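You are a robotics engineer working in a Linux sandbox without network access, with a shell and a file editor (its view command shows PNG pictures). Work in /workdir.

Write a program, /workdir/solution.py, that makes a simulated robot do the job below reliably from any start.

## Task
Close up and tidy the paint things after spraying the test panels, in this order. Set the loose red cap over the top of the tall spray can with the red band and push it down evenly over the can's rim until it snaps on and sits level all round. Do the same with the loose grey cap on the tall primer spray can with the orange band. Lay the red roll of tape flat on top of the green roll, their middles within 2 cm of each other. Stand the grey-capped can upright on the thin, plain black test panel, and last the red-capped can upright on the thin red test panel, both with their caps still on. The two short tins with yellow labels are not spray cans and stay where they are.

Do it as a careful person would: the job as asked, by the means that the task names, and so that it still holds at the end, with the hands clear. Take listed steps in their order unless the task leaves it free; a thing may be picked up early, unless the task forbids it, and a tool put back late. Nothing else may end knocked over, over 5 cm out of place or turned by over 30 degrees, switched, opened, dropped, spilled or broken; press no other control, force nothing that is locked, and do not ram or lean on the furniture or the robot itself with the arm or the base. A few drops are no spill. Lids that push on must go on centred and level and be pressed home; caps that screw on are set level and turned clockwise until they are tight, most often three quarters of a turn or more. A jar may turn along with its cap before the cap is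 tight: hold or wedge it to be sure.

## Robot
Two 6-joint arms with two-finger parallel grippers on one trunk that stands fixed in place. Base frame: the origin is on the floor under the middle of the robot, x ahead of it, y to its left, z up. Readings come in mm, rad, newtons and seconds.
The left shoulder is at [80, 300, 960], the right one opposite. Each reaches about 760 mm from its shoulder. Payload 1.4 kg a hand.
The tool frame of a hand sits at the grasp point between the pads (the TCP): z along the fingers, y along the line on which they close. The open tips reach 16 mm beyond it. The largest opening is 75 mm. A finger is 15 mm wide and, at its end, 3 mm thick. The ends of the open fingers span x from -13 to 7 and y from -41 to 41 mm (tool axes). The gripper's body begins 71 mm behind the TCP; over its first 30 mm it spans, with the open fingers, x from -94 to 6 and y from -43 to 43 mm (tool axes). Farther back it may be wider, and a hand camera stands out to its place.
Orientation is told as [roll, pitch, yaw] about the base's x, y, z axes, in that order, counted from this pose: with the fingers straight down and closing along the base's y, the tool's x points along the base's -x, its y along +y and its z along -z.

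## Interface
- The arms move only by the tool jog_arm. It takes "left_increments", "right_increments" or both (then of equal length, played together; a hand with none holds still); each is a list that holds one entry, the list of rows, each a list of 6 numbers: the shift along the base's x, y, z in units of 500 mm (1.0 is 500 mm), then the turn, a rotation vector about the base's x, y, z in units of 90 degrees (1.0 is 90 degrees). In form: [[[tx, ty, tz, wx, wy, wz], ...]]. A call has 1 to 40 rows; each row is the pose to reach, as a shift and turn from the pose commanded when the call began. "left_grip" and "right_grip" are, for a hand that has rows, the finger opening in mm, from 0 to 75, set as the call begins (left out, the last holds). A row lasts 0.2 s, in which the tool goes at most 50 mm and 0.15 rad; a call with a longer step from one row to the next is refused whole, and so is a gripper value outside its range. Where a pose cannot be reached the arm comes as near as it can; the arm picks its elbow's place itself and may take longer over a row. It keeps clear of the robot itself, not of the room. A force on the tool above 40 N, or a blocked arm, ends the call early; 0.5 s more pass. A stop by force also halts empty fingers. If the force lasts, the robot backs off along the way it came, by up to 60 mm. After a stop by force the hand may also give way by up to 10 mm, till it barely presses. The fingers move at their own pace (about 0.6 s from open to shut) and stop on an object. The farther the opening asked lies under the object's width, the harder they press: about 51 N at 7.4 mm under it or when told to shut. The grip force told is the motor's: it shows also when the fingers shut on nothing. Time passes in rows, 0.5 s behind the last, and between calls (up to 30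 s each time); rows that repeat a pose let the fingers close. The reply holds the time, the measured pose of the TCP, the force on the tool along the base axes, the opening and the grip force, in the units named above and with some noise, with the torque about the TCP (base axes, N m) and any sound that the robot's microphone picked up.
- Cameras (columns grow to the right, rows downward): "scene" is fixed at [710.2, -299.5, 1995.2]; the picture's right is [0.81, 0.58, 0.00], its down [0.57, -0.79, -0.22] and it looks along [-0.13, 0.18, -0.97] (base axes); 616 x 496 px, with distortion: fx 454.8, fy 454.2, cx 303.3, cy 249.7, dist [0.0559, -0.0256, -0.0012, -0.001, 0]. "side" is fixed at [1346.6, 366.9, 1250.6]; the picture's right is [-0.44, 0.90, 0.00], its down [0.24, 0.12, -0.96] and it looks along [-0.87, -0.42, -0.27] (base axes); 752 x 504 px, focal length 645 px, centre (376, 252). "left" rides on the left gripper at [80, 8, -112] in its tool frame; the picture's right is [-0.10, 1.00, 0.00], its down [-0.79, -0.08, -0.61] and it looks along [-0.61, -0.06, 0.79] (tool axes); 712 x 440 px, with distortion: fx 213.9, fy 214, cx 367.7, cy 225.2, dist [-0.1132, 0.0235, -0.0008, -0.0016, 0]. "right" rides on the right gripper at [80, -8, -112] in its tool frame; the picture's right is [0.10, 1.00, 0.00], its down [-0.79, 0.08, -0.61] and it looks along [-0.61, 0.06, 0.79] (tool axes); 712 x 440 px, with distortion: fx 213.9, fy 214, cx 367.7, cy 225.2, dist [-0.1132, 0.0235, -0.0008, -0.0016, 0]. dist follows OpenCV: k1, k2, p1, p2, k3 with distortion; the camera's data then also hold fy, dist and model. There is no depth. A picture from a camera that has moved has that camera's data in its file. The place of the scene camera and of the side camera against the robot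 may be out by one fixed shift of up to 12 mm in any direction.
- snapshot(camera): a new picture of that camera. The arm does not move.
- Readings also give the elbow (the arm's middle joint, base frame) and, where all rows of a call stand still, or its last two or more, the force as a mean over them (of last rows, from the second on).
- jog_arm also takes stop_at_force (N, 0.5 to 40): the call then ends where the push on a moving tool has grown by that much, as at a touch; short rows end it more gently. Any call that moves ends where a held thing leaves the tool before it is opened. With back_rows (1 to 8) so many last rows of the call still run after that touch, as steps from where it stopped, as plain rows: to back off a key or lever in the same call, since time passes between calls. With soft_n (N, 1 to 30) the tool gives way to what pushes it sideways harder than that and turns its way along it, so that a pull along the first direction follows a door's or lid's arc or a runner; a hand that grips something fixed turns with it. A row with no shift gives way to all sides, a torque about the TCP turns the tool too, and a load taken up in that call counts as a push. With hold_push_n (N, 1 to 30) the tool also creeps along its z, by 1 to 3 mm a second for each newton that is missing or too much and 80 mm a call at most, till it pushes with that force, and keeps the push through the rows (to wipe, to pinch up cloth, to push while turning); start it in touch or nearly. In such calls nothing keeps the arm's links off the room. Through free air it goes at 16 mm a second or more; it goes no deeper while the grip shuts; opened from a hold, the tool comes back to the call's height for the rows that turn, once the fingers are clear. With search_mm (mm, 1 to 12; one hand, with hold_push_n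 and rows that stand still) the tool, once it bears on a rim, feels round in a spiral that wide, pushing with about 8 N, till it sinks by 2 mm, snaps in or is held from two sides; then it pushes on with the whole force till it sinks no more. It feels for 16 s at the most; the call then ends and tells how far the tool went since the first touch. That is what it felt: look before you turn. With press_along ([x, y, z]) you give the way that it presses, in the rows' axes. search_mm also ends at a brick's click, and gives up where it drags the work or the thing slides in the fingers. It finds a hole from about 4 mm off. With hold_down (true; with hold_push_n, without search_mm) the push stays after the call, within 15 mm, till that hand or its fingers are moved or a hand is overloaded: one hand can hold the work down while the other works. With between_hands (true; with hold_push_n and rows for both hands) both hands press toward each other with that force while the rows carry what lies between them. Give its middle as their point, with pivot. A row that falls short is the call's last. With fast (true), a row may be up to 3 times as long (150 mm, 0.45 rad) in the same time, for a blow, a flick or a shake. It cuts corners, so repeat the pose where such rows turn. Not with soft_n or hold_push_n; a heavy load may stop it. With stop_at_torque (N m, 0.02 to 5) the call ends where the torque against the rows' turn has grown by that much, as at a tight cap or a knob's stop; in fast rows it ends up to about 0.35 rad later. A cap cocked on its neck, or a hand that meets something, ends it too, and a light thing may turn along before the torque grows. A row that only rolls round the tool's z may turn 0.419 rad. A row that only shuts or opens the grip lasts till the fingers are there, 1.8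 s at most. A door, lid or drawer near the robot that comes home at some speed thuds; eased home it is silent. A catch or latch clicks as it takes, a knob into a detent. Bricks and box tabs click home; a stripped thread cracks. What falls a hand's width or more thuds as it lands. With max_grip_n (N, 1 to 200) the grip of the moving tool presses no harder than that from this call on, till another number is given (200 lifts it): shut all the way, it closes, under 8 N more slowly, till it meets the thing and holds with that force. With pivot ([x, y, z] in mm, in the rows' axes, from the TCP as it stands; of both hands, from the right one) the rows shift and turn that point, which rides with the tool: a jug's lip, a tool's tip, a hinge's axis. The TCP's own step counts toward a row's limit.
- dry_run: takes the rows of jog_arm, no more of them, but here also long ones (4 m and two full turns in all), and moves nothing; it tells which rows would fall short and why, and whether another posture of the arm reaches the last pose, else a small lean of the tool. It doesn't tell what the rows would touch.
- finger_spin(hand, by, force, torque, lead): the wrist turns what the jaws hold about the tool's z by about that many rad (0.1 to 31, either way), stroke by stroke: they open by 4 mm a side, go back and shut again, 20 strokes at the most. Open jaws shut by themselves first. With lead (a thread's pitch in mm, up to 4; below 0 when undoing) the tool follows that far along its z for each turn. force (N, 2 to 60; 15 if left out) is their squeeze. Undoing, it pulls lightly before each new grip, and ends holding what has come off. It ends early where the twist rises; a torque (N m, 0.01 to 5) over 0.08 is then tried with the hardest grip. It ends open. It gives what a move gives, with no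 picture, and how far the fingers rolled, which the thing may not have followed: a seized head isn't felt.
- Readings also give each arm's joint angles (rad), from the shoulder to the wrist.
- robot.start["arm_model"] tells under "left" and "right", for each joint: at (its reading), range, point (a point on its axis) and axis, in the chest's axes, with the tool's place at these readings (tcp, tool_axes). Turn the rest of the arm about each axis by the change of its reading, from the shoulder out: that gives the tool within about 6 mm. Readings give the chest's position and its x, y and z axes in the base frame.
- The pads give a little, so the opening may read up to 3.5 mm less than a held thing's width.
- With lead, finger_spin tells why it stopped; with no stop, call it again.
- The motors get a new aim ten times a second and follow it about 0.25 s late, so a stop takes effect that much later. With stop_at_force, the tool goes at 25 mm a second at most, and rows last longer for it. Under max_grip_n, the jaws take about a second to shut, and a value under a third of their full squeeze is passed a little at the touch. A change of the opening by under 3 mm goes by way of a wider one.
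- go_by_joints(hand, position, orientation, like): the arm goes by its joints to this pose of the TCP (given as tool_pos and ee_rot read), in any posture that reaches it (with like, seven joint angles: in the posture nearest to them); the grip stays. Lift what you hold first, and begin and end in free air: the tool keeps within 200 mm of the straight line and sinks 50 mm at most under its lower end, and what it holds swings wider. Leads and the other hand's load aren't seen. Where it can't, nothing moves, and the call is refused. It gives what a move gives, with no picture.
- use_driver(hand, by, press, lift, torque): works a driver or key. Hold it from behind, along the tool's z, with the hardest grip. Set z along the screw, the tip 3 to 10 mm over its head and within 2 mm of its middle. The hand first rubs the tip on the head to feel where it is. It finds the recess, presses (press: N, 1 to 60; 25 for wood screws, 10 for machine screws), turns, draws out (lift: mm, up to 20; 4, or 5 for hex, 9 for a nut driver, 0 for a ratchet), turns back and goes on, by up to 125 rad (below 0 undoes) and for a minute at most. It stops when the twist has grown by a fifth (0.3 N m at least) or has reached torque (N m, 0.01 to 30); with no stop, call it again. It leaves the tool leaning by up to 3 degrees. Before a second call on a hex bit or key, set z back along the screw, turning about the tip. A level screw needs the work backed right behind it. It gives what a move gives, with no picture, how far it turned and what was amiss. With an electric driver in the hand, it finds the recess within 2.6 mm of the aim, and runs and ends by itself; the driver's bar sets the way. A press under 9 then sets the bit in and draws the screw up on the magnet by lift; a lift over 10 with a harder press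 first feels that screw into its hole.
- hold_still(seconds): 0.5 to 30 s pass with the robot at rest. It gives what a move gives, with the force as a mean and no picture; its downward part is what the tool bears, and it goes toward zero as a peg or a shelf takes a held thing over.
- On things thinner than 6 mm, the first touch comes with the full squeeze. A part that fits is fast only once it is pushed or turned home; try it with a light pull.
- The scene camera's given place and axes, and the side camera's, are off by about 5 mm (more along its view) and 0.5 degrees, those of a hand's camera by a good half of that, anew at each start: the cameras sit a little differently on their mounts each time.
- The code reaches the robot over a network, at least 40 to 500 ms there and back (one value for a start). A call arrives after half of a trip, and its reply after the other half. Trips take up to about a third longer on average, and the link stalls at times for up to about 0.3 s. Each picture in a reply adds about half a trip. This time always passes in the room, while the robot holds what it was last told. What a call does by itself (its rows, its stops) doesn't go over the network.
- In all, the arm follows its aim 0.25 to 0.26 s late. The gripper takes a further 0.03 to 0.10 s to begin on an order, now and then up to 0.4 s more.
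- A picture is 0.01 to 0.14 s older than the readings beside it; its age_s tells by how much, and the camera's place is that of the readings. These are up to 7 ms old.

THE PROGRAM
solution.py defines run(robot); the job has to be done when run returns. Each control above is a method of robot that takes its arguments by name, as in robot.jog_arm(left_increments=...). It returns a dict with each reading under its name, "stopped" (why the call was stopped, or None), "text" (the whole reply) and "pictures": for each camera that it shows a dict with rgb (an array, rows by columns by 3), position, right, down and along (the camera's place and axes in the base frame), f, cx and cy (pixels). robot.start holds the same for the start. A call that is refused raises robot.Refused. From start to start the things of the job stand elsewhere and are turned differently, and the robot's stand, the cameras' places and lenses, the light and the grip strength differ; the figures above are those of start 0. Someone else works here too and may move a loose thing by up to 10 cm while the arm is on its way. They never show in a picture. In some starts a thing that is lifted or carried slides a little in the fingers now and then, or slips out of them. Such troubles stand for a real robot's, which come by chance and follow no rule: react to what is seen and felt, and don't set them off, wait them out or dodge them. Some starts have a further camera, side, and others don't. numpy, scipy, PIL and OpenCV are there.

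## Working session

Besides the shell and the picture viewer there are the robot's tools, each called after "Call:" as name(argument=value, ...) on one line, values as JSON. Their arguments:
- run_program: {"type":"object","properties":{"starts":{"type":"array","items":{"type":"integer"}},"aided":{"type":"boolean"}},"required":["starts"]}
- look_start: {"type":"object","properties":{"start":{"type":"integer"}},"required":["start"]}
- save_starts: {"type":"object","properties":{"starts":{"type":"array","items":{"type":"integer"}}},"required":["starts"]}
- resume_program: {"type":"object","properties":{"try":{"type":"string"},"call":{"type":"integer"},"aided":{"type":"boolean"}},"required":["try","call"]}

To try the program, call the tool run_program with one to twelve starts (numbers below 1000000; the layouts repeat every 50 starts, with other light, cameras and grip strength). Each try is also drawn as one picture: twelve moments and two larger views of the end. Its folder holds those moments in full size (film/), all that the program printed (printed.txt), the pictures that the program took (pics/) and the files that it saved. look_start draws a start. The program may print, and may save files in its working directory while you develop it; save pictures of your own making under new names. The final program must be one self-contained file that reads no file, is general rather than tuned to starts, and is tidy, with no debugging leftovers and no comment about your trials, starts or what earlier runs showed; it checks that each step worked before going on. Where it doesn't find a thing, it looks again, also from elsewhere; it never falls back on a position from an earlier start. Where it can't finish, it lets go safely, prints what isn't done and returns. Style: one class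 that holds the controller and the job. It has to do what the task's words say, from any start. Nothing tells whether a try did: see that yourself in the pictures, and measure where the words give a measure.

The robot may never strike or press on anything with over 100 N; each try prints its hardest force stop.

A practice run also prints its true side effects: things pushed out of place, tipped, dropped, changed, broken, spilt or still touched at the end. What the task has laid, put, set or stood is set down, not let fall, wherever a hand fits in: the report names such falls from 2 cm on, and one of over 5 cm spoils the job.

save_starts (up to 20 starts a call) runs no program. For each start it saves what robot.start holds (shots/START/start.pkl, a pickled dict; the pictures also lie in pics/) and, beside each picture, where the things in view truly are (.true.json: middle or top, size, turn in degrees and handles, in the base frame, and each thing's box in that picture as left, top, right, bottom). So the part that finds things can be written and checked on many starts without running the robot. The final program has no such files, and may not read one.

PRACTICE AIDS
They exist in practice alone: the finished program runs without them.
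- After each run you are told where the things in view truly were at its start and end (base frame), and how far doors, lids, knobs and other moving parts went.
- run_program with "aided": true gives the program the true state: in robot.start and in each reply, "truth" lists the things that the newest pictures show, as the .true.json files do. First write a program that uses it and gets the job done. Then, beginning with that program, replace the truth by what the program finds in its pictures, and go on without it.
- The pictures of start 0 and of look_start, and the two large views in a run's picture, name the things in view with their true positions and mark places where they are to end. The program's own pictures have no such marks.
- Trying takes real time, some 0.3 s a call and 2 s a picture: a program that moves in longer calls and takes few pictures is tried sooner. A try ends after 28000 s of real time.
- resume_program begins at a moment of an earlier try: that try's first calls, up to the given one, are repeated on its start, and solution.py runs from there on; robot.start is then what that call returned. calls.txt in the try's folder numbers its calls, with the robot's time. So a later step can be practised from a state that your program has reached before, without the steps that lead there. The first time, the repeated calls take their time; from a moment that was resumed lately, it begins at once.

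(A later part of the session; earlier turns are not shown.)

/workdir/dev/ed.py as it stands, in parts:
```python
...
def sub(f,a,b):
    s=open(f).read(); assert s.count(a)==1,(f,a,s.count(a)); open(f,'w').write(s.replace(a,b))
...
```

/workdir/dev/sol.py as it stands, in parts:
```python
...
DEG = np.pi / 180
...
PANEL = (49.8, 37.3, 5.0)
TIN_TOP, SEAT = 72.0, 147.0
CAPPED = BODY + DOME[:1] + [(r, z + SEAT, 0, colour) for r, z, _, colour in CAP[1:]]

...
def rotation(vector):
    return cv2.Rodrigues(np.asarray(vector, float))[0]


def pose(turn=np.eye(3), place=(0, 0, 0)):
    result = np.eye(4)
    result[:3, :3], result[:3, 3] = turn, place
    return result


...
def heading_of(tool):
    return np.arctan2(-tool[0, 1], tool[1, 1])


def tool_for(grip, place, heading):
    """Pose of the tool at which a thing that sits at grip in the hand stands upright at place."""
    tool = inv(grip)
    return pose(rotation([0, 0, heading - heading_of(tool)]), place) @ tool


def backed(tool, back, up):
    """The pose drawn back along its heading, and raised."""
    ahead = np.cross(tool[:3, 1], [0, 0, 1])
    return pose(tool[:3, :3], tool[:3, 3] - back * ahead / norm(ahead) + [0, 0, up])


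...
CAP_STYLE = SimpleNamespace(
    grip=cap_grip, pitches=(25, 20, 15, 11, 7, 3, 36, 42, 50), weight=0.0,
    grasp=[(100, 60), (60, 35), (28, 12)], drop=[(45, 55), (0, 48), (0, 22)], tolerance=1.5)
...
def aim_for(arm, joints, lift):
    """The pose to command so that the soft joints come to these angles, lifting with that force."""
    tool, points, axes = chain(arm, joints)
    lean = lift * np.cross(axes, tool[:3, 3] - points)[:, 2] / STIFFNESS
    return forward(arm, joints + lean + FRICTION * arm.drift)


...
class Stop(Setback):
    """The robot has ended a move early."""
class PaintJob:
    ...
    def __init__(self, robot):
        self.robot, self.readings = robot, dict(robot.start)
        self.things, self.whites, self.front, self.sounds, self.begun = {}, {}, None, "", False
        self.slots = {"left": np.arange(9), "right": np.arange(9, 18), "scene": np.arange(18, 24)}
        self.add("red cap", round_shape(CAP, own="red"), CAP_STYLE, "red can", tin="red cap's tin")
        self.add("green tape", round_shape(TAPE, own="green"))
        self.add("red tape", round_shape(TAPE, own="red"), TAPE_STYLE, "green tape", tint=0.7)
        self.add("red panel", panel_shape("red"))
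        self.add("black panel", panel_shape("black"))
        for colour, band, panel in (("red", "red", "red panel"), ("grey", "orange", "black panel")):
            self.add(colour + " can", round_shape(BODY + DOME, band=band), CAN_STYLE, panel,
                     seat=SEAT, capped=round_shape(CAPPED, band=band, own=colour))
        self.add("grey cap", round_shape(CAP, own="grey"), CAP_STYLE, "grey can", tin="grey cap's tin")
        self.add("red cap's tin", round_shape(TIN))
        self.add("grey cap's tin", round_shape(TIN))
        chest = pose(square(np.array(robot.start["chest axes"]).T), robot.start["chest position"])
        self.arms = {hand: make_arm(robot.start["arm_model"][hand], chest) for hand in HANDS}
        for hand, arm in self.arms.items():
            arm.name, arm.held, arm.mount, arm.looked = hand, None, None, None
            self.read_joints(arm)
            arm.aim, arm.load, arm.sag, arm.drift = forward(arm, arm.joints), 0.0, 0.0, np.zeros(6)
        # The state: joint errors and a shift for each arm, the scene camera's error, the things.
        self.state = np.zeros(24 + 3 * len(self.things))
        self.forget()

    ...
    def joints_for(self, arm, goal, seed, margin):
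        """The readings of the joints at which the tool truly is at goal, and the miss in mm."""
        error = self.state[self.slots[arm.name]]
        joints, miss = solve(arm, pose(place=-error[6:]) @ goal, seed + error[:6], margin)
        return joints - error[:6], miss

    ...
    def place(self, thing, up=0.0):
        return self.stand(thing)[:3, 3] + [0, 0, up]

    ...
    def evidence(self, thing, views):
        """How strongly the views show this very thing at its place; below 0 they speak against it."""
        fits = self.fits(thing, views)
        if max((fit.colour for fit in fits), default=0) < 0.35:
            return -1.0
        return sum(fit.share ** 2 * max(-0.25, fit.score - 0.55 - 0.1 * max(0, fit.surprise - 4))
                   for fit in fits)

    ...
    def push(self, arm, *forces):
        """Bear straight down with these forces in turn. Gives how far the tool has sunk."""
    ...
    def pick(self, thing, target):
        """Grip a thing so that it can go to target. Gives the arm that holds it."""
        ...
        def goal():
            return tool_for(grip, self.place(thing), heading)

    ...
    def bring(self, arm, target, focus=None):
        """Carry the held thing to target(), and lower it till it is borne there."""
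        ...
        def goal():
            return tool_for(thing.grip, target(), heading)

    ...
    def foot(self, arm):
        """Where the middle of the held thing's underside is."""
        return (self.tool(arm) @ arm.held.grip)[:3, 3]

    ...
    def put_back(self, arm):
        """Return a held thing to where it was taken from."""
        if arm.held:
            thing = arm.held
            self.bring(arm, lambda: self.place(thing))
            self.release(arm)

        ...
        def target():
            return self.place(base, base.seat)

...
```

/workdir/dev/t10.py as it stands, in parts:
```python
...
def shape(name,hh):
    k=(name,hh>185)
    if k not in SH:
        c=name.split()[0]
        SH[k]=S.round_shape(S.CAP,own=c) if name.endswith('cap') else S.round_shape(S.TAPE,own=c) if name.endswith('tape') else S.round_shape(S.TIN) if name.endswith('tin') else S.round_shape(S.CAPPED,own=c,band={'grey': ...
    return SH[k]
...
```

```bash
cd /workdir && cat src/c_move.py
```

```text
    # ------------------------------------------------------------ moving

    def play(self, arm, aims, **options):
        """Command these poses in turn."""
        rows, arm.sag = [], 0.0
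        for last, aim in zip([arm.aim, *aims], aims):
            step = offset(aim, last)
            count = 1 + int(max(norm(step[:3]) / 45, norm(step[3:]) / 0.13))
            rows += [shifted(last, step * (k + 1) / count) for k in range(count)]
        for first in range(0, len(rows), 40):
            part = rows[first:first + 40]
            steps = [(offset(aim, arm.aim) / np.repeat([500, 90 * DEG], 3)).tolist() for aim in part]
            reply = self.robot.jog_arm(**{arm.name + "_increments": [steps]}, **options)
            self.readings.update(reply)
            self.sounds += reply["text"].partition("heard:")[2]
            self.read_joints(arm)
            arm.aim = part[-1]
            lost = arm.held if arm.held and self.width(arm) < 2 * arm.held.shape.radius - 20 else None
            if lost:
                self.let_go(arm).known, arm.load = False, 0.0
            if reply["stopped"]:
                arm.drift = np.zeros(6)
                arm.aim = aim_for(arm, arm.joints, arm.load)
            if lost:
                raise Setback(f"the {lost.name} has slipped out of the fingers")
            if reply["stopped"]:
                raise Stop(f"the {arm.name} arm {reply['stopped']}")

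    def follow(self, arm, stations, stride=35):
        """Move the tool along straight lines, allowing for the joints' friction and the load."""
        joints, aims = arm.joints, []
        trim = offset(arm.aim, aim_for(arm, joints, arm.load))
        trim /= max(1, norm(trim[:3]) / 35, norm(trim[3:]) / 0.06)
        arm.load = arm.held.style.weight if arm.held else 0.0
        for goal in in_steps([self.tool(arm), *stations], stride):
            step = self.joints_for(arm, goal, joints, 0.03)[0] - joints
            arm.drift, count = (arm.drift + step / 0.002).clip(-1, 1), 1 + int(abs(step).max() / 0.07)
            for _ in range(count):
                joints = joints + step / count
                aims.append(shifted(aim_for(arm, joints, arm.load + 1.15 * arm.sag), trim))
        try:
            self.play(arm, aims)
        except Stop as stop:
            miss = offset(forward(arm, joints), forward(arm, arm.joints))
            if not arm.load or "blocked" not in str(stop) or norm(miss[:2]) > 25:
                raise
            # The robot has taken the load's lag for a block, and the hand has sagged from the
            # pose it had reached. That is likely to recur, so the next move aims higher by as much.
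            arm.aim = aims[-1]
            arm.load = arm.sag = arm.load * np.clip(self.burden(arm) - 1, 0, 0.7)
            arm.aim = aim_for(arm, arm.joints, arm.load)
        if arm.load and self.foot(arm)[2] > TABLE + 18 and self.burden(arm) < 0.7:
            thing = arm.held
            if self.level_under(self.foot(arm), thing.shape.radius) <= PANEL[2]:
                self.release(arm)
            raise Setback(f"the {thing.name} has slid down in the fingers")

    def burden(self, arm):
        """What share of its load the hand bears, judged by how far the soft joints let it nod."""
        empty = aim_for(arm, arm.joints, 0.0)
        nod = offset(aim_for(arm, arm.joints, arm.load), empty)[3:]
        return offset(arm.aim, empty)[3:] @ nod / (nod @ nod)

    def push(self, arm, *forces):
        """Bear straight down with these forces in turn. Gives how far the tool has sunk."""
        height = self.tool(arm)[2, 3]
        ramp = [push for start, end in zip((-arm.load, *forces), forces)
                for push in np.linspace(start, end, 3 + int(abs(end - start) / 1.8))]
        arm.load, arm.drift = 0.0, np.zeros(6)
        with suppress(Stop):  # to be blocked is no mishap here
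            self.play(arm, [aim_for(arm, arm.joints, -push) for push in ramp])
            arm.load = -forces[-1]
        return height - self.tool(arm)[2, 3]

    def is_at(self, arm, goal, tolerance):
        miss, tolerance = offset(goal, self.tool(arm)), max(tolerance, 6 * (arm.sag > 0))
        return (abs(miss[:3] @ goal[:3, 1]) < tolerance and norm(miss[:3]) < 1.7 * tolerance
                and norm(miss[3:]) < (0.5 + 0.5 * tolerance) * DEG)

    def settle(self, arm, goal, tolerance, stride=25):
        """Move to a pose, and again if the soft joints leave the tool short of it."""
        for _ in range(4):
            if self.is_at(arm, goal, tolerance):
                break
            self.follow(arm, [goal], stride)

    def home_in(self, arm, focus, goal, tolerance):
        """Look and move by turns until the tool is at goal(), which hangs on the map."""
        for _ in range(5):
            self.settle(arm, goal(), 0.7 * tolerance)
            self.look(arm, focus)
            if self.is_at(arm, goal(), tolerance):
                return
        if not self.is_at(arm, goal(), 2.5 * tolerance):
            raise Setback(f"the {arm.name} hand cannot be lined up")

    def set_jaws(self, arm, opening):
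        self.play(arm, [arm.aim] * 4, **{arm.name + "_grip": opening})

    # ------------------------------------------------------------ planning

    def room(self, arm, tools, seed, load=None, but=()):
        """Free space round the arm and its load at each of these poses; below -50 out of reach."""
        fingers = np.array(FINGER_BALLS) + [0, self.width(arm) / 2 - 37.5, 0, 0]
        balls = np.array([ball * np.array([1, side, 1, 1]) for ball in (*BODY_BALLS, *fingers)
                          for side in (1, -1)])
        if load:
            shape, grip = load
            rims = [(np.cos(angle) * shape.radius, np.sin(angle) * shape.radius, height)
                    for angle in np.arange(12) * 30 * DEG for height in (0, shape.height)]
            balls = np.vstack([balls, np.c_[carry(grip, rims), np.zeros(len(rims))]])
        things = [thing for thing in self.things.values()
                  if thing.grip is None and all(thing is not one for one in but)]
        tops = np.array([self.place(thing, thing.shape.height) for thing in things])
        radii = np.array([thing.shape.radius for thing in things])
        joints, free = seed, np.zeros(len(tools))
        for k, tool in enumerate(tools):
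            joints, miss = self.joints_for(arm, tool, joints, 0.12)
            if miss > 1:
                free[k:] = -50 - miss
                break
            points = chain(arm, joints)[1]
            centres = np.vstack([carry(tool, balls[:, :3]), np.linspace(*points[2:4], 7), points[4]])
            sizes = np.r_[balls[:, 3], [38] * 8]
            wide = norm(centres[:, None, :2] - tops[:, :2], axis=2) - radii
            over = centres[:, None, 2] - tops[:, 2]
            gaps = np.hypot(wide.clip(0), over.clip(0)) + np.maximum(wide, over).clip(None, 0)
            table = (centres[:, 2] - sizes)[:2 * len(BODY_BALLS)].min() - TABLE
            elbow = 60 * (joints[2] - arm.limits[2, 0])
            free[k] = min(40, (gaps.min(1) - sizes).min(), table, elbow)
        return free

    def best_heading(self, arm, thing, grip, place, loaded):
        """The merit and the heading that leave the hand most room at a place and on the way in."""
        stations, load = (thing.style.drop, (thing.shape, grip)) if loaded else (thing.style.grasp, None)
        but = [other for other in self.things.values()
               if other is thing or norm((self.place(other) - place)[:2]) < 30]
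        bearing, options = np.arctan2(*(place - arm.points[0])[1::-1]), []
        for aside in (0, -8, 8, -16, 16, -24, 24, -32, 32, -42, 42, -54, 54):
            tool = tool_for(grip, place, bearing + aside * DEG)
            tools = [backed(tool, *station) for station in stations] + [tool]
            room = self.room(arm, tools, arm.zero, load, but).min()
            options.append((min(room, 25) - 0.2 * abs(aside), bearing + aside * DEG))
            if room >= 25 or (aside == 0 and room < -70):
                break
        return max(options)

    def plan(self, thing, target):
        """The merit, hand, grip and heading that serve best to take a thing to its target."""
        style, start, options = thing.style, self.place(thing), [(-np.inf,) * 4]
        for arm in self.arms.values():
            far = norm(start - arm.points[0]) + norm(target - arm.points[0])
            for rank, pitch in enumerate(style.pitches):
                grip = style.grip(pitch * DEG)
                there, _ = self.best_heading(arm, thing, grip, target, True)
                if there > -50:
                    here, heading = self.best_heading(arm, thing, grip, start, False)
                    options.append((min(here, there) - rank - (far - 1200) / 100, arm, grip, heading))
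                    if min(here, there) >= 22:
                        break
        return max(options, key=lambda option: option[0])

    def detours(self, arm, start, goal):
        """Poses behind and above both ends of a way, also turned to point away from the shoulder."""
        high, poses = max(start[2, 3], goal[2, 3]), []
        for end, back, rise in product((start, goal), (0, 60, 130, 220), (None, 0, 25, 60, 110, 170)):
            tool = backed(end, back, 0 if rise is None else high + rise - end[2, 3])
            reach = tool[:3, 3] - arm.points[0]
            aside = np.arctan2(reach[1], reach[0]) - heading_of(tool)
            if back == 0 or norm(reach[:2]) > 280:
                poses += [tool, shifted(tool, np.r_[0, 0, 0, 0, 0, aside])][:1 + (abs(aside) > 0.2)]
        return poses

    def travel(self, arm, goal):
        """Go to a pose by a short way that keeps clear of things, with a load low and over the table."""
        start, load = self.tool(arm), arm.held and (arm.held.shape, arm.held.grip)
        stops = np.array([start, goal, *self.detours(arm, start, goal)])
        ends = [self.room(arm, [end], arm.joints, load)[0] for end in (start, goal)]

        def lack(tools):
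            """By how much the room falls short of 22 mm, or of what there can be near an end."""
            away = norm(np.array(tools)[:, None, :3, 3] - stops[:2, :3, 3], axis=2)
            needed = (ends + (away - 30).clip(0) / 4).min(1).clip(None, 25) - 3
            return max(0, (needed - self.room(arm, tools, arm.joints, load)).max())

        places = stops[:, :3, 3]
        turns = abs(stops[:, None] - stops)[..., :3, :3].max((2, 3))
        costs = norm(places[:, None] - places, axis=2) + 60 * turns
        if load:
            feet = (stops @ arm.held.grip)[:, :3, 3]
            costs *= 1 + (np.maximum.outer(feet[:, 2], feet[:, 2]) - TABLE) / 100
            costs += 12 * (self.front + 60 - feet[:, 0]).clip(0)
        costs += 50 + 100 * np.array([lack([stop]) for stop in stops])
        lacks = {}
        while len(lacks) < 500:  # only the legs of the cheapest way so far are checked
            before, way = dijkstra(costs, indices=0, return_predecessors=True)[1], [1]
            while way[0]:
                way.insert(0, before[way[0]])
            legs = list(zip(way, way[1:]))
            if all(leg in lacks for leg in legs):
                break
            for leg in set(legs) - set(lacks):
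                lacks[leg] = lack(in_steps(stops[list(leg)], 50))
                costs[leg] += 100 * lacks[leg]
        if max(lacks[leg] for leg in legs) > 12 or ends[1] < -5:
            raise Setback(f"the {arm.name} arm has no free way")
        if not (arm.held and arm.held.style.weight):
            return self.follow(arm, stops[way[1:]])
        for begin, end in zip(stops[way], stops[way[1:]]):  # in stages, so that a slide is soon noticed
            step = offset(end, begin)
            for share in np.linspace(0, 1, 2 + int(norm(step[:3]) / 60))[1:]:
                self.follow(arm, [shifted(begin, step * share)], 25)
                self.check_grip(self.picture(arm.name))
                if (inv(load[1]) @ arm.held.grip)[2, 3] < -10:
                    raise Setback(f"the {arm.held.name} has slid down in the fingers")

    def park(self, arm, lookout=LOOKOUTS[0]):
        """Take a hand to a lookout; before anything has been seen, by rising first."""
        (x, y, z), heading, pitch = lookout
        side = np.sign(arm.points[0, 1])
        goal = pose(facing(side * heading * DEG, pitch * DEG), (x, side * y, z))
        if arm.mount is None:
            self.follow(arm, [backed(self.tool(arm), 15, 105), goal])
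        elif not self.is_at(arm, goal, 15):
            self.travel(arm, goal)

    # ------------------------------------------------------------ handling

    def approach(self, arm, focus, goal, stations, tolerances):
        """Go in towards goal() by way of the stations, looking at each."""
        self.travel(arm, backed(goal(), *stations[0]))
        if not arm.held and self.width(arm) < 72:
            self.set_jaws(arm, 75)
        self.watch()
        self.look(arm, focus)
        for station, tolerance in zip(stations[1:], tolerances):
            self.home_in(arm, focus, lambda: backed(goal(), *station), tolerance)

    def pick(self, thing, target):
        """Grip a thing so that it can go to target. Gives the arm that holds it."""
        merit, arm, grip, heading = self.plan(thing, target)
        if merit < -15:
            raise Setback(f"there is no room or reach to move the {thing.name}")
        for other in self.arms.values():
            if other is not arm:
                self.park(other)

        def goal():
            return tool_for(grip, self.place(thing), heading)

        self.approach(arm, thing, goal, thing.style.grasp, (4, 2))
        self.settle(arm, goal(), 2, 15)
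        self.set_jaws(arm, 0)
        if abs(self.width(arm) - 2 * thing.shape.radius + 1) > 4:
            self.set_jaws(arm, 75)
            raise Setback(f"the fingers have missed the {thing.name}")
        miss = offset(inv(self.tool(arm)) @ goal() @ grip, grip)
        thing.grip, arm.held = shifted(grip, miss * [1, 0, 1, 0, 1, 0]), thing  # the jaws square it
        return arm

    def hoist(self, arm):
        """Raise the held thing clear of what it has stood on and of what is under it now."""
        thing, foot = arm.held, self.foot(arm)
        height = max(thing.level, self.level_under(foot, thing.shape.radius)) + 33
        if foot[2] < TABLE + height - 12:
            self.settle(arm, self.upright(arm, height), 8, 20)
            self.look(arm)

    def bring(self, arm, target, focus=None):
        """Carry the held thing to target(), and lower it till it is borne there."""
        thing, style = arm.held, arm.held.style
        self.hoist(arm)
        _, heading = self.best_heading(arm, thing, thing.grip, target(), True)

        def goal():
            return tool_for(thing.grip, target(), heading)

        self.approach(arm, focus, goal, style.drop, (2 * style.tolerance, style.tolerance))
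        self.follow(arm, [goal()], 7)
        self.push(arm, 2)
        if abs(offset(goal(), self.tool(arm))[2]) > 12 + 8 * style.weight:
            self.follow(arm, [backed(goal(), *style.drop[1])], 15)
            raise Setback(f"the {thing.name} does not come to rest where it should")

    def foot(self, arm):
        """Where the middle of the held thing's underside is."""
        return (self.tool(arm) @ arm.held.grip)[:3, 3]

    def upright(self, arm, height):
        """The tool's pose that has the held thing upright, this high over the table where it is."""
        place = np.r_[self.foot(arm)[:2], TABLE + height]
        return tool_for(arm.held.grip, place, heading_of(self.tool(arm)))

    def level_under(self, place, radius=0.0):
        """Height above the table of what would bear a thing that is put down at this place."""
        return max([0.0] + [thing.level + thing.seat for thing in self.standing()
                            if norm((self.place(thing) - place)[:2]) < thing.shape.radius + radius])

    def let_go(self, arm):
        """Enter the held thing in the map as standing where it is."""
        thing, foot = arm.held, self.foot(arm)
        self.put_on_map(thing, foot, self.level_under(foot), 3)
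        thing.grip = arm.held = None
        return thing

    def release(self, arm):
        """Take the pressure off, open the fingers and draw them back."""
        self.push(arm, 0)
        thing = self.let_go(arm)
        self.set_jaws(arm, 75)
        self.follow(arm, [backed(self.tool(arm), *station) for station in thing.style.grasp[:0:-1]], 25)

    def put_back(self, arm):
        """Return a held thing to where it was taken from."""
        if arm.held:
            thing = arm.held
            self.bring(arm, lambda: self.place(thing))
            self.release(arm)

    def put_down(self, arm):
        """Lower a held thing onto whatever lies under it."""
        if arm.held:
            with suppress(Setback):
                self.follow(arm, [self.upright(arm, self.level_under(self.foot(arm)))], 10)
        if arm.held:
            self.push(arm, 2)
            self.release(arm)

    def reseat(self, arm):
        """Open the fingers for a moment, so that the cap settles level on the can, and grip anew."""
        self.set_jaws(arm, 72)
        self.set_jaws(arm, 0)
        can, tool = self.things[arm.held.goal], self.tool(arm)
        seated = pose(rotation([0, 0, heading_of(tool)]), self.place(can, can.seat + 3))
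        arm.held.grip = inv(tool) @ seated

    def press_home(self, arm):
        """Press the held cap down until it snaps, and try it with a pull too light to lift the can."""
        self.sounds = ""
        for force in (18, 18, 25):
            self.push(arm, force, 0)
            if "snap" in self.sounds:
                break
            self.reseat(arm)
        if self.push(arm, -2.2) < -4.5:
            self.follow(arm, [backed(self.tool(arm), 0, 25)], 15)
            raise Setback(f"the {arm.held.name} has not snapped on")

    # ------------------------------------------------------------ steps

    def put_on_goal(self, thing):
        """One step of the job: put a thing on what it belongs on."""
        base = self.things[thing.goal]

        def target():
            return self.place(base, base.seat)

        if not (thing.known and base.known):
            raise Setback(f"the {(base if thing.known else thing).name} cannot be found")
        arm = next((arm for arm in self.arms.values() if arm.held is thing), None)
        if arm is None:
            for other in self.arms.values():
                self.put_back(other)
            arm = self.pick(thing, target())
        self.bring(arm, target, base if base.shape.round else None)
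        if base.capped:
            self.press_home(arm)
            del self.things[thing.name]
            thing, base.shape, base.seat = base, base.capped, base.capped.height
        self.release(arm)
        self.begun = True
        self.look(arm, thing)
        if thing is not base and not self.is_done(thing):
            raise Setback(f"the {thing.name} is off the middle of the {base.name}")

    def is_done(self, thing):
        base = self.things[thing.goal]
        return (thing.known and base.known and not base.capped and thing.grip is None
                and norm(self.place(thing) - self.place(base, base.seat)) < 11)

    def to_do(self):
        """The things that are not yet in place, in the order of the job; a fitted cap is its can's."""
        order = ("red cap", "grey cap", "red tape", "grey can", "red can")
        things = [self.things[name] for name in order if name in self.things]
        return [thing for thing in things if not self.is_done(thing)]

    def missing(self):
        return [thing for thing in self.things.values() if not thing.known and "tin" not in thing.name]

    def survey(self, lookouts):
        """Bring the map up to date, looking from one lookout after the other for what is missing."""
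        for lookout in lookouts:
            if lookout:
                for arm in self.arms.values():
                    self.put_back(arm)
                    with suppress(Setback):
                        self.park(arm, lookout)
                if not self.begun and len(self.missing()) > (0 if lookout is LOOKOUTS[0] else 2):
                    self.forget()
            self.review()
            if not self.missing():
                return

    def run(self):
        """Do the steps in order and check the result; after a setback, look again and go on."""
        lookouts = LOOKOUTS
        for _ in range(14):
            try:
                self.survey(lookouts)
                if not self.to_do():
                    return print("Both cans are capped and on their panels; the tapes are stacked.")
                for thing in self.to_do():
                    self.put_on_goal(thing)
                lookouts = LOOKOUTS
            except (Setback, self.robot.Refused) as why:
                print(f"Setback: {why}.")
                lookouts = [None] + LOOKOUTS
        self.give_up()

    def give_up(self):
        """Set down whatever is held, draw the hands back and tell what is left to do."""
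        for arm in self.arms.values():
            for action in (self.put_back, self.put_down, self.park):
                try:
                    action(arm)
                except (Setback, self.robot.Refused) as why:
                    print(f"Setback: {why}.")
        for thing in self.to_do():
            print(f"Not done: the {thing.name} is not on the {thing.goal}.")


def run(robot):
    PaintJob(robot).run()
```

```bash
cd /workdir && cat dev/r129.py; cat dev/sv4.py; cat dev/ed.py; cat build.sh; ls; cat runs/037_start129/printed.txt; ls runs/037_start129
```

```text
import sys; sys.path.insert(0,'dev')
from sv4 import *
import os
from rep import dump,load
d='runs/037_start129'; fk=Fake('runs/038_start129'); fk.pics={c:ld(d,n) for c,n in(('scene','006_scene'),('left','007_left'),('right','008_right'))}
j=PaintJob(fk)
if os.path.exists('/tmp/129.pkl'): load(j,pickle.load(open('/tmp/129.pkl','rb')))
else: j.review(); pickle.dump(dump(j),open('/tmp/129.pkl','wb'))
arm=j.arms['left']; cap,can=j.things['red cap'],j.things['red can']; al=j.align
def align(v,f=None):
    s=j.state[:9].copy(); n=[0]; tr=j.track
    def t(*a): n[0]+=1; return tr(*a)
    j.track=t; r=al(v,f); j.track=tr
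    print('   tracks',n[0],' '.join('%s%s%.2f/%.1f'%(''.join(w[:2] for w in k.split()),'+' if x.good else '-',x.edges,x.share) for k,x in r.items() if x)); return r
j.align=align; j.review=lambda:False
for n in ('012','014','017','022','026','029','034','039','045','051'):
    fk.pics['left']=ld(d,n+'_left')
    if n=='022': cap.grip=cap_grip(11*DEG); arm.held=cap; j.readings['left_gripper_width']=64.0
    try: j.look(arm,cap if n<'022' else can if n>'022' else None)
    except Setback as e: print(e)
    T=j.tool(arm); print(n,'dq',j.state[:6]/DEG,'tool',T[:3,3],'pitch %.1f'%(-np.arcsin(T[2,2])/DEG),'can',j.place(can)[:2],*(('foot',j.foot(arm),'tilt',(T@cap.grip)[:2,2]/DEG,'grip',carry(cap.grip,[0,0,28]),cap.grip[:3,2]/DEG) if arm.held else ()),'q',np.round(arm.joints,2)*100)
"""first survey on the saved pictures of an unwrapped run (readings from a wrapped run of the same start)"""
import sys,json; sys.path.insert(0,'dev')
from sv import *
from PIL import Image
Fake.hold_still=lambda s,seconds:{}
def ld(d,n):
    p=json.load(open(f'{d}/pics/{n}.json')); p['rgb']=np.array(Image.open(f'{d}/pics/{n}.png').convert('RGB')); return p
if __name__=='__main__':
    fk=Fake(sys.argv[2]); fk.pics={c:ld(sys.argv[1],n) for c,n in(('scene','006_scene'),('left','007_left'),('right','008_right'))}
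    j=PaintJob(fk); ev=j.evidence; ft=j.fits; last=[]
    def fits(t,v): r=ft(t,v); last[:]=r; return r
    def e(t,v):
        r=ev(t,v)
        if t.capped and r>0: print('   ',t.name,j.place(t)[:2],'%.2f'%r,['e%.2f c%.2f h%.1f'%(f.edges,f.colour,f.share) for f in last])
        return r
    j.fits=fits; j.evidence=e; j.review()
    for t in j.things.values(): print(t.name,t.known,j.place(t))
A,B,C,W='src/a_core.py','src/b_job.py','src/c_move.py','dev/wrap.py'
def sub(f,a,b):
    s=open(f).read(); assert s.count(a)==1,(f,a,s.count(a)); open(f,'w').write(s.replace(a,b))
def between(f,a,b,new):
    s=open(f).read(); i=s.index(a); k=s.index(b,i+1) if b else len(s); open(f,'w').write(s[:i]+new+s[k:])
#!/bin/bash
cd /workdir; cat src/a_core.py src/b_job.py src/c_move.py > dev/sol.py
if [ "$1" = final ]; then cp dev/sol.py solution.py; else cat dev/sol.py dev/wrap.py > solution.py; fi
python -c "import ast;ast.parse(open('solution.py').read())"
build.sh
dev
final_v8.py
pics
runs
shots
solution.py
src
src_v1
src_v2
src_v3
src_v4
src_v5
src_v6
src_v7
start0
tools_layout.py
view
Setback: the left arm stopped in row 4 (left hand): the force on the tool passed its limit at 40 N (the readings are from after the stop); the commanded pose is now the measured one.
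Setback: the left arm stopped in row 4 (left hand): the force on the tool passed its limit at 40 N (the readings are from after the stop); the commanded pose is now the measured one.
Setback: the red can is not seen where it was.
Setback: the left hand cannot be lined up.
Setback: the left hand cannot be lined up.
Setback: the left hand cannot be lined up.
Setback: the left arm stopped in row 16 (left hand): the force on the tool passed its limit at 40 N (the readings are from after the stop); the commanded pose is now the measured one.
Setback: the left arm has no free way.
Setback: the left arm has no free way.
Setback: the left arm has no free way.
Setback: the left arm has no free way.
Setback: the left arm has no free way.
Setback: the left arm has no free way.
Setback: the left arm has no free way.
Setback: the left arm has no free way.
Setback: the left arm has no free way.
Not done: the red cap is not on the red can.
Not done: the grey cap is not on the grey can.
Not done: the red tape is not on the green tape.
Not done: the grey can is not on the black panel.
Not done: the red can is not on the red panel.
calls.txt
film
film.png
pics
printed.txt
solution.py
```

```bash
cd /workdir && cat src/w*.py 2>/dev/null | head -150; ls src dev; wc -l src/*
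```

```text
dev:
al.py
am.py
base.py
blk.pkl
blk.py
blk2.py
blk3.py
blk4.py
blk5.py
cal.pkl
cal.py
cal2.pkl
cal2.py
caps.py
e1.py
e2.py
e3.py
e4.py
e5.py
e6.py
e7.py
e8.py
ed.py
fg.py
fing.py
fing2.py
fit0.py
fits.pkl
fv.pkl
h_res.py
h_slide.py
h_tilt.py
held.pkl
held.py
held_old.pkl
kin.py
lg.sh
mont.py
ov.py
parts.pkl
play.py
prof.pkl
prof.py
r129.py
rep.py
showfit.py
sol.py
sol_v4.py
sol_v5.py
sol_v7.py
sol_v8.py
stiff.py
sv.py
sv2.py
sv3.py
sv4.py
t1.py
t10.py
t11.py
t12.py
t13.py
t2.py
t3.py
t4.py
t5.py
t6.py
t7.py
t8.py
t9.py
viz.py
wrap.py

src:
a_core.py
b_job.py
c_move.py
  541 src/a_core.py
  350 src/b_job.py
  433 src/c_move.py
 1324 total
```

```bash
cd /workdir && cat dev/wrap.py; cat runs/037_start129/calls.txt | head -70 | cut -c1-220; OMP_NUM_THREADS=1 python dev/r129.py
```

```text
# ---- development only
import pickle as _pk, time as _time, builtins as _bi, traceback as _tb
np.set_printoptions(precision=1,suppress=True,linewidth=220)
class _Proxy:
    def __init__(s,r,log): s.r=r; s.start=r.start; s.Refused=r.Refused; s.log=log; s.calls=[('start',{},r.start)]; s.truth=r.start.get('truth'); s.t=0; s.npic=0
    def __getattr__(s,n):
        def f(**k):
            rep=getattr(s.r,n)(**k); s.calls.append((n,k,rep)); s.t=rep.get('t',s.t)
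            if n=='snapshot': s.truth=rep.get('truth'); s.npic+=1
            else:
                x=[l for l in rep['text'].split('\n') if not l.startswith(('left','right','chest','t:'))]
                if x: s.log('   TEXT',x)
            return rep
        return f
_KIND={'cap':'lid','can':'spray can','tape':'insulating tape','panel':'paint test panel','tin':'small wax polish tin'}
_HOOK=None
def _dev(robot,out='log.txt',save=True):
    fo=open(out,'w')
    def log(*a): _bi.print('%3d %5.0f'%(len(px.calls)-1,px.t),*a,file=fo); fo.flush()
    px=_Proxy(robot,log); j=PaintJob(px); depth=[0]; frames=[]
    global print
    print=lambda *a:(log('SAY',*a),_bi.print(int(px.t),*a))
    def true(t,p):
        c=[o for o in px.truth or [] if o['name']==_KIND[t.name.split()[-1]]]
        if not c: return None
        o=min(c,key=lambda o:norm(np.array(o['centre'])-p)); return o if norm(np.array(o['centre'])[:2]-p[:2])<60 else None
    def wrap(n,post):
        if not hasattr(j,n): return
        f=getattr(j,n)
        def g(*a,**k):
            if n in('find','register'): depth[0]+=1
            t0=_time.process_time()
            try: r=f(*a,**k)
            finally:
                if n in('find','register'): depth[0]-=1
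            j._dt=_time.process_time()-t0
            post(r,*a,**k); return r
        setattr(j,n,g)
    def p_pic(v,c):
        v.dev=dict(call=len(px.calls)-1,fits=[]); frames.append(v.dev); v.cam=c
        if v.arm: log('PIC',c,'tool',j.tool(v.arm)[:3,3],'pitch %.1f'%(-np.arcsin(j.tool(v.arm)[2,2])/DEG),'dq',j.state[v.slots[:6]]/DEG,'w',j.width(v.arm))
        else: log('PIC',c)
    def p_track(fit,v,t):
        if fit and not depth[0]:
            o=true(t,j.place(t,t.shape.height/2)); v.dev['fits'].append((t.name,t.shape.height,fit.frame,fit.good))
            log('     %-14s %s %s e%.2f c%.2f s%.1f h%.1f'%(t.name,v.cam[0],'ok' if fit.good else '--',fit.edges,fit.colour,fit.surprise,fit.share),'err',None if o is None else (j.place(t)[:2]-o['centre'][:2]), '' if o is None or o['tilt']<1 else 'TILT %s'%o['tilt'])
    def p_grip(_,v):
        arm=v.arm; t=arm.held
        if t is None: return
        fr=inv(arm.mount)@t.grip; m=render(v,t.shape,fr,j.blockers(v,t),2.5); fit=m and SimpleNamespace(frame=fr,edges=rate(v,m,np.zeros((1,6)),1.0)[0][0],colour=rate(v,m,np.zeros((1,6)),1.0)[1][0],surprise=0,share=m.share)
        P=j.tool(arm)@t.grip; hh={'cap':25.75,'can':89.5,'tape':9.5}[t.name.split()[-1]]; c=carry(P,[0,0,hh]); o=true(t,c)
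        if fit: v.dev['fits'].append((t.name,t.shape.height,fit.frame,True))
        log('     HELD',t.name,'e%.2f c%.2f s%.1f h%.1f'%(fit.edges,fit.colour,fit.surprise,fit.share) if fit else None,'grip',carry(t.grip,[0,0,hh]),t.grip[:3,2]/DEG,'tilt',P[:2,2]/DEG,'err',None if o is None else (c-o['centre'],o['tilt']))
    def p_search(r,t,views,*a,**k):
        o=true(t,j.place(t,t.shape.height/2)); log('FIND',t.name,t.known,'%.2f'%(r or 0),j.place(t),None if o is None else j.place(t)[:2]-o['centre'][:2],'cpu %.1f'%j._dt)
    def p_follow(r,arm,st,*a,**k):
        e=offset(j.tool(arm),st[-1]); log('  move',arm.name[0],len(st),st[-1][:3,3],'miss',e[:3],e[3:]/DEG,'bur %.2f'%j.burden(arm) if arm.load else '','trim',offset(arm.aim,aim_for(arm,arm.joints,arm.load))*[1,1,1,1000,1000,1000])
    wrap('picture',p_pic); wrap('track',p_track); wrap('check_grip',p_grip); wrap('find',p_search); wrap('follow',p_follow)
    wrap('plan',lambda r,t,*a:log('PLAN',t.name,'%.1f'%r[0],*([r[1].name,'pitch %.0f'%(-np.arcsin(inv(r[2])[2,2])/DEG),'heading %.0f'%(r[3]/DEG)] if r[0]>-1e9 else []),'cpu %.1f'%j._dt))
    wrap('travel',lambda r,*a,**k:log('TRAVEL','cpu %.1f'%j._dt))
    wrap('push',lambda r,arm,*f:log('PUSH',f,'%.1f'%r,j.tool(arm)[:3,3]))
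    wrap('register',lambda r,*a:log('REGISTER',j.state[:6]/DEG,j.state[9:15]/DEG,'cpu %.1f'%j._dt))
    wrap('review',lambda r,*a:log('REVIEW',r))
    wrap('is_gone',lambda r,t,v:r and log('GONE',t.name,len(v)))
    wrap('set_jaws',lambda r,arm,o:log('JAWS',o,j.width(arm),j.tool(arm)[:3,3]))
    if _HOOK: _HOOK(j,px,log)
    t0=_time.process_time()
    try: j.run()
    except Exception: log(_tb.format_exc()); raise
    finally:
        log('END cpu',_time.process_time()-t0,'pics',px.npic); fo.close()
        if save:
            for n,k,r in px.calls:
                for p in r.get('pictures',{}).values(): p['rgb']=cv2.imencode('.png',np.ascontiguousarray(p['rgb']))[1]
            _pk.dump((px.calls,frames),open('log.pkl','wb'))
def run(robot): _dev(robot)
1 6.6 s jog_arm
2 13.1 s jog_arm
3 15.3 s hold_still
4 15.4 s snapshot
5 15.8 s snapshot
6 16.1 s snapshot
7 52.2 s jog_arm
8 52.4 s snapshot
9 54.3 s snapshot
10 57.1 s jog_arm
11 57.3 s snapshot
12 60.1 s jog_arm
13 60.2 s snapshot
14 63.4 s jog_arm
15 65.1 s jog_arm
16 66.8 s jog_arm
17 67.0 s snapshot
18 74.7 s jog_arm
19 74.9 s snapshot
20 76.5 s snapshot
21 80.7 s jog_arm
22 80.8 s snapshot
23 84.1 s jog_arm
24 85.4 s jog_arm
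25 86.7 s jog_arm
26 86.8 s snapshot
27 90.0 s jog_arm
28 91.3 s jog_arm
29 92.6 s jog_arm
30 92.7 s snapshot
31 95.8 s jog_arm
32 97.1 s jog_arm
33 98.4 s jog_arm
34 99.7 s jog_arm
35 99.8 s snapshot
36 103.6 s jog_arm
37 105.2 s jog_arm
38 107.3 s hold_still
39 107.5 s snapshot
40 107.9 s snapshot
41 108.2 s snapshot
42 115.8 s jog_arm
43 118.0 s hold_still
44 118.1 s snapshot
45 118.5 s snapshot
46 118.9 s snapshot
47 129.3 s jog_arm
48 135.4 s jog_arm
49 140.6 s jog_arm
50 145.0 s jog_arm
51 145.1 s snapshot
52 155.7 s jog_arm
53 155.8 s snapshot
54 157.3 s snapshot
55 166.2 s hold_still
56 166.4 s snapshot
57 166.8 s snapshot
58 167.1 s snapshot
59 199.3 s hold_still
60 199.5 s snapshot
61 199.8 s snapshot
62 200.2 s snapshot
63 234.0 s jog_arm
64 234.3 s snapshot
65 235.8 s snapshot
66 240.8 s jog_arm
67 242.3 s jog_arm
68 243.8 s jog_arm
69 245.3 s jog_arm
70 245.4 s snapshot
   tracks 6 reca+0.79/1.0 recati+0.56/0.6 reca+0.63/1.0 grca+0.59/1.0
012 dq [-0.8 -0.1 -0.2  2.7 -0.5 -0.2] tool [ 581.6  180.3 1007.8] pitch 12.2 can [698.2 -25.4] q [ 25.  21. 208. -55. 158.  -1.]
   tracks 6 reca+0.83/0.7 recati+0.60/0.6 reca+0.58/1.0 grca+0.58/0.7
014 dq [-0.9 -0.1 -0.3  2.9 -0.7 -0.2] tool [616.9 167.8 984.9] pitch 11.1 can [698.2 -25.5] q [ 25.  38. 198. -64. 158.  -0.]
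   tracks 6 reca+0.78/0.5 recati+0.64/0.8 reca+0.57/1.0 grca+0.68/0.6 grca+0.83/0.5
017 dq [-1.  -0.1 -0.2  2.8 -0.7 -0.2] tool [647.4 160.  961.9] pitch 11.0 can [698.5 -25.5] q [ 26.  53. 186. -67. 158.   1.]
   tracks 6 recati+0.59/0.4 reca+0.46/1.0 grca+0.64/0.5 grca+0.83/0.4
022 dq [-0.8 -0.1 -0.1  2.8 -0.5 -0.2] tool [674.9 151.6 975.9] pitch 11.8 can [698.4 -25.3] foot [673.5 151.8 947.1] tilt [ 0.7 -0.3] grip [ 1.  -0.2 -0.8] [-56.2   0.  -11. ] q [ 26.  59. 167. -53. 160.   0.]
   tracks 6 reca+0.58/0.4 grca+0.51/0.6 grca+0.60/0.8
026 dq [-0.8  0.2  0.1  2.2 -0.5 -0.6] tool [ 659.8   -5.7 1086.5] pitch 10.2 can [698.6 -25.3] foot [ 659.    -5.8 1057.6] tilt [-0.9  0.3] grip [ 1.1 -0.5 -1. ] [-56.2   0.3 -11. ] q [ 50.  65. 114.  -9. 158.   0.]
   tracks 6 reca+0.62/0.4 grca+0.49/0.6 grca+0.72/0.6
029 dq [-0.7  0.3  0.3  2.  -0.5 -0.6] tool [ 700.2  -26.4 1073.6] pitch 10.9 can [698.7 -26.2] foot [ 699.   -26.3 1044.7] tilt [-0.3 -0. ] grip [ 1.1 -0.5 -1. ] [-56.2   0.4 -11.1] q [ 49.  92.  71.   8. 159.   0.]
   tracks 6 reca+0.66/0.4 grca+0.54/0.6 grca+0.71/0.7
034 dq [-0.6  0.3  0.3  2.  -0.5 -0.6] tool [ 699.2  -25.7 1048.7] pitch 10.9 can [698.5 -25.9] foot [ 700.1  -26.3 1016.8] tilt [-3.6  1.5] grip [ 4.  -0.3 -0.1] [-55.4   0.3 -14.6] q [ 49.  89.  86.  -4. 159.   0.]
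   tracks 6 reca+0.63/0.4 grca+0.54/0.7 grca+0.72/0.7 grcati+0.73/0.4
039 dq [-0.6  0.3  0.4  2.1 -0.6 -0.7] tool [ 699.   -25.5 1051.4] pitch 14.9 can [698.7 -26. ] foot [ 698.2  -25.4 1016.4] tilt [0.2 0.1] grip [ 6.9 -0.2  1.1] [-55.4   0.2 -14.6] q [ 49.  95.  67.  16. 159.   1.]
   tracks 6 reca+0.66/0.3 grca+0.52/0.7 grca+0.72/0.7 grcati+0.69/0.5
045 dq [-0.6  0.3  0.4  2.1 -0.7 -0.7] tool [ 701.   -25.1 1043.3] pitch 15.6 can [698.9 -25.9] foot [ 701.3  -25.3 1002.3] tilt [-2.8  1.1] grip [12.9 -0.3  2.5] [-54.3  -0.1 -18.2] q [ 49.  97.  66.  16. 159.   1.]
   tracks 6 reca+0.62/0.3 grca-0.36/0.7 grca+0.63/0.7 grcati+0.60/0.6
051 dq [-0.7  0.6 -0.2  3.1 -1.1 -0.7] tool [ 701.9  -28.9 1040.3] pitch 18.2 can [699.8 -28.2] foot [699.8 -28.4 998.7] tilt [-0.1  0.7] grip [13.6 -0.2  2. ] [-54.3   0.1 -18.2] q [ 49. 111.  36.  35. 158.   2.]
```

```bash
cd /workdir && ls runs/037_start129/pics | grep png | head -40 | tr '\n' ' '; echo; grep -n snapshot runs/037_start129/calls.txt | head -30 | cut -d: -f2 | cut -d' ' -f1 | tr '\n' ' '; cat dev/h_tilt.py dev/h_slide.py
```

```text
000_left.png 000_right.png 000_scene.png 000_side.png 006_scene.png 007_left.png 008_right.png 011_scene.png 012_left.png 014_left.png 017_left.png 022_left.png 025_scene.png 026_left.png 029_left.png 034_left.png 039_left.png 045_left.png 050_scene.png 051_left.png 052_right.png 056_scene.png 057_left.png 058_right.png 065_left.png 068_scene.png 069_left.png 072_scene.png 073_left.png 074_right.png 077_scene.png 078_left.png 079_right.png 082_scene.png 083_left.png 088_left.png 094_left.png 099_left.png 105_left.png 110_left.png 
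4 5 6 8 9 11 13 17 19 20 22 26 30 35 39 40 41 44 45 46 51 53 54 56 57 58 60 61 62 64 
def _HOOK(j,px,log):
    pick,cg=j.pick,j.check_grip
    def p(t,*a):
        arm=pick(t,*a)
        if t.name.endswith('cap'): t.grip=pose(rotation([0,(7 if t.name[0]=='r' else -7)*DEG,0]))@t.grip
        return arm
    j.pick=p
    sp=spread
    def c(v):
        t=v.arm.held
        if t and t.name.endswith('cap'):
            g=t.grip; cg(v); t.grip=pose(g[:3,:3],t.grip[:3,3]) if norm(offset(t.grip,g)[3:])<0.02 else g
        else: cg(v)
    j.check_grip=c
    td=j.to_do; j.to_do=lambda:[t for t in td() if t.name.endswith('cap')]

def _HOOK(j,px,log):
    for c in('red','grey'):
        del j.things[c+' cap']; t=j.things[c+' can']; t.shape,t.seat=t.capped,t.capped.height
    def run():
        out=[]
        for arm in j.arms.values(): j.park(arm)
        j.review()
        for name in('grey can','red can'):
            t=j.things[name]; merit,arm,grip,heading=j.plan(t,j.place(j.things[t.goal],5))
            goal=lambda:tool_for(grip,j.place(t),heading)
            j.approach(arm,t,goal,t.style.grasp,(4,2)); j.settle(arm,goal(),2,15)
            for s in(0,9,17,25,33,43,58,78):
                j.settle(arm,backed(goal(),0,s),2.5,15); j.set_jaws(arm,0)
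                v=j.picture(arm.name)
                out.append(dict(call=len(px.calls)-1,name=name,s=s,grip=inv(j.tool(arm))@j.stand(t),mount=arm.mount,hand=v.hand,white=j.whites[arm.name]))
                j.set_jaws(arm,75)
            j.follow(arm,[backed(j.tool(arm),90,10)]); j.park(arm)
        _pk.dump(out,open('slides.pkl','wb'))
    j.run=run
```

```bash
cd /workdir && cp -r src src_v8 && PYTHONPATH=dev python - <<'EOF'
from ed import *
sub(A,"TIN_TOP, SEAT = 72.0, 147.0\n","SEAT = 147.0  # height of a fitted cap's edge on its can\n")
sub(A,'''def tool_for(grip, place, heading):''','''def pitch_of(tool):
    return -np.arcsin(tool[2, 2])


def tool_for(grip, place, heading):''')
sub(B,"if max((fit.colour for fit in fits), default=0) < 0.35:","if max((fit.colour for fit in fits), default=0) < (0.6 if thing.capped else 0.35):")
sub(C,'''            arm.aim = aim_for(arm, arm.joints, arm.load)
        if arm.load and self.foot''','''            arm.aim = aim_for(arm, arm.joints, arm.load)
        if arm.held and arm.held.style is CAP_STYLE and "snap" in self.sounds:
            raise Stop(f"the {arm.held.name} has snapped on early")
        if arm.load and self.foot''')
sub(C,'''thing  # the jaws square it
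        return arm''','''thing  # the jaws square it
        arm.pitch, arm.tries, self.sounds = pitch_of(goal()), 0, ""
        return arm''')
sub(C,"            return tool_for(thing.grip, target(), heading)\n","            return self.stance(arm, target(), heading)\n")
sub(C,'''    def upright(self, arm, height):''','''    def stance(self, arm, place, heading):
        """The tool's pose that stands the held thing at place. One that has turned in the fingers
        stays a little askew where setting it upright would stretch the arm straight."""
        tool = tool_for(arm.held.grip, place, heading)
        for lean in np.linspace(0, np.clip(pitch_of(tool) - arm.pitch, 0, 9 * DEG), 15):
            eased = pose(rotation(-lean * tool[:3, 1]), place) @ pose(place=-place) @ tool
            joints, _ = self.joints_for(arm, backed(eased, 0, 25), arm.joints, 0.03)
            if joints[2] > arm.limits[2, 0] + 0.33:
                break
        return eased

    def upright(self, arm, height):''')
sub(C,"        return tool_for(arm.held.grip, place, heading_of(self.tool(arm)))","        return self.stance(arm, place, heading_of(self.tool(arm)))")
sub(C,'''        self.sounds = ""
        for force in (18, 18, 25):''','''        for force in (18, 18, 25):''')
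sub(C,'''        if self.push(arm, -2.2) < -4.5:
''','''        self.sounds = ""
        if self.push(arm, -2.2) < -4.5:
''')
sub(C,'''        if arm is None:
            for other in self.arms.values():
                self.put_back(other)
            arm = self.pick(thing, target())
        self.bring(arm, target, base if base.shape.round else None)
''','''        if arm is None or arm.tries == 3:  # a grip that keeps failing is taken anew
            for other in self.arms.values():
                self.put_back(other)
            arm = self.pick(thing, target())
        arm.tries += 1
        try:
            self.bring(arm, target, base if base.shape.round else None)
        except Setback:  # a cap that is on its can already must not be lifted again
            if not (arm.held and base.capped
                    and ("snap" in self.sounds or norm(self.foot(arm) - target()) < 10)):
                raise
''')
sub(B,"            arm.name, arm.held, arm.mount, arm.looked = hand, None, None, None\n","            arm.name, arm.held, arm.mount, arm.looked = hand, None, None, None\n            arm.pitch, arm.tries = 0.0, 0\n")
EOF
./build.sh; awk 'length>105' dev/sol.py; OMP_NUM_THREADS=1 python dev/sv4.py runs/037_start100 runs/038_start100; cat dev/sv3.py; ls runs | tail -70 | tr '\n' ' '
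```

```text
    red can [718.2  63.5] 0.31 ['e0.71 c0.50 h1.0', 'e0.55 c0.94 h0.8', 'e0.27 c0.08 h0.8']
    red can [717.  63.] 0.33 ['e0.54 c0.94 h0.9', 'e0.73 c0.50 h1.0', 'e0.25 c0.08 h0.8']
    grey can [598.9 -23.1] 0.81 ['e0.74 c0.50 h1.0', 'e0.57 c0.95 h1.0', 'e0.62 c0.96 h0.9']
    grey can [598.1 -23. ] 0.80 ['e0.73 c0.50 h1.0', 'e0.56 c0.95 h1.0', 'e0.62 c0.96 h0.9']
    red can [716.6  63.4] 0.48 ['e0.73 c0.50 h1.0', 'e0.55 c0.94 h0.9']
    red can [716.7  63.6] 0.48 ['e0.54 c0.94 h0.9', 'e0.73 c0.50 h1.0']
    red can [715.4  64.2] 0.44 ['e0.49 c0.94 h0.9', 'e0.74 c0.50 h1.0']
red cap True [675.5 194.9 922. ]
green tape True [ 542.9 -203.3  850. ]
red tape True [ 530.9 -381.4  850. ]
red panel True [674.  300.4 850. ]
black panel True [ 649.  -499.3  850. ]
red can True [716.6  63.4 850. ]
grey can True [598.9 -22.5 850. ]
grey cap True [ 670.1 -219.3  922. ]
red cap's tin True [674.6 195.6 850. ]
grey cap's tin True [ 670.6 -225.6  850. ]
"""offline review on logs"""
import sys; sys.path.insert(0,'dev')
from sv import *
Fake.hold_still=lambda s,seconds:{}
def one(d):
    fk=Fake(d); j=PaintJob(fk); t0=time.process_time(); f=j.find; M={}
    def g(t,v,l): M[t.name]=f(t,v,l) or 0
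    j.find=g; j.review(); out=d[5:]
    E={t.name:j.place(t)[:2]-fk.T[t.name.replace(" cap's","")]['centre'][:2] for t in j.things.values()}
    m=np.median(list(E.values()),0)
    for t in j.things.values(): out+=' |%s %.2f %2.0f L%.0f'%('' if t.known else 'MISS',M.get(t.name,0),norm(E[t.name]-m),t.level)
    return out+' front%.0f'%(j.front-fk.T['red tin']['centre'][0])+' cpu%.0f'%(time.process_time()-t0)
if __name__=='__main__':
    from multiprocessing import Pool
    for o in Pool(2).imap(one,sys.argv[1:] or DIRS()): print(o)
025_start23 025_start28 025_start29 025_start33 025_start34 025_start35 025_start36 025_start37 025_start38 025_start39 025_start72 025_start73 026_start28 027_start28 028_start28 029_start28 030_start28 031_start28 032_start28 033_start28 034_start21 034_start28 034_start36 034_start53 034_start64 034_start66 034_start67 034_start68 034_start78 034_start79 034_start84 034_start87 035_start50 035_start51 035_start52 035_start54 035_start55 035_start56 035_start58 035_start59 035_start60 035_start61 035_start62 035_start63 036_start65 036_start69 036_start70 036_start71 036_start74 036_start75 036_start76 036_start77 036_start80 036_start81 036_start82 036_start83 037_start100 037_start102 037_start103 037_start107 037_start118 037_start128 037_start129 037_start57 037_start85 037_start86 037_start88 037_start89 038_start100 038_start129 
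```

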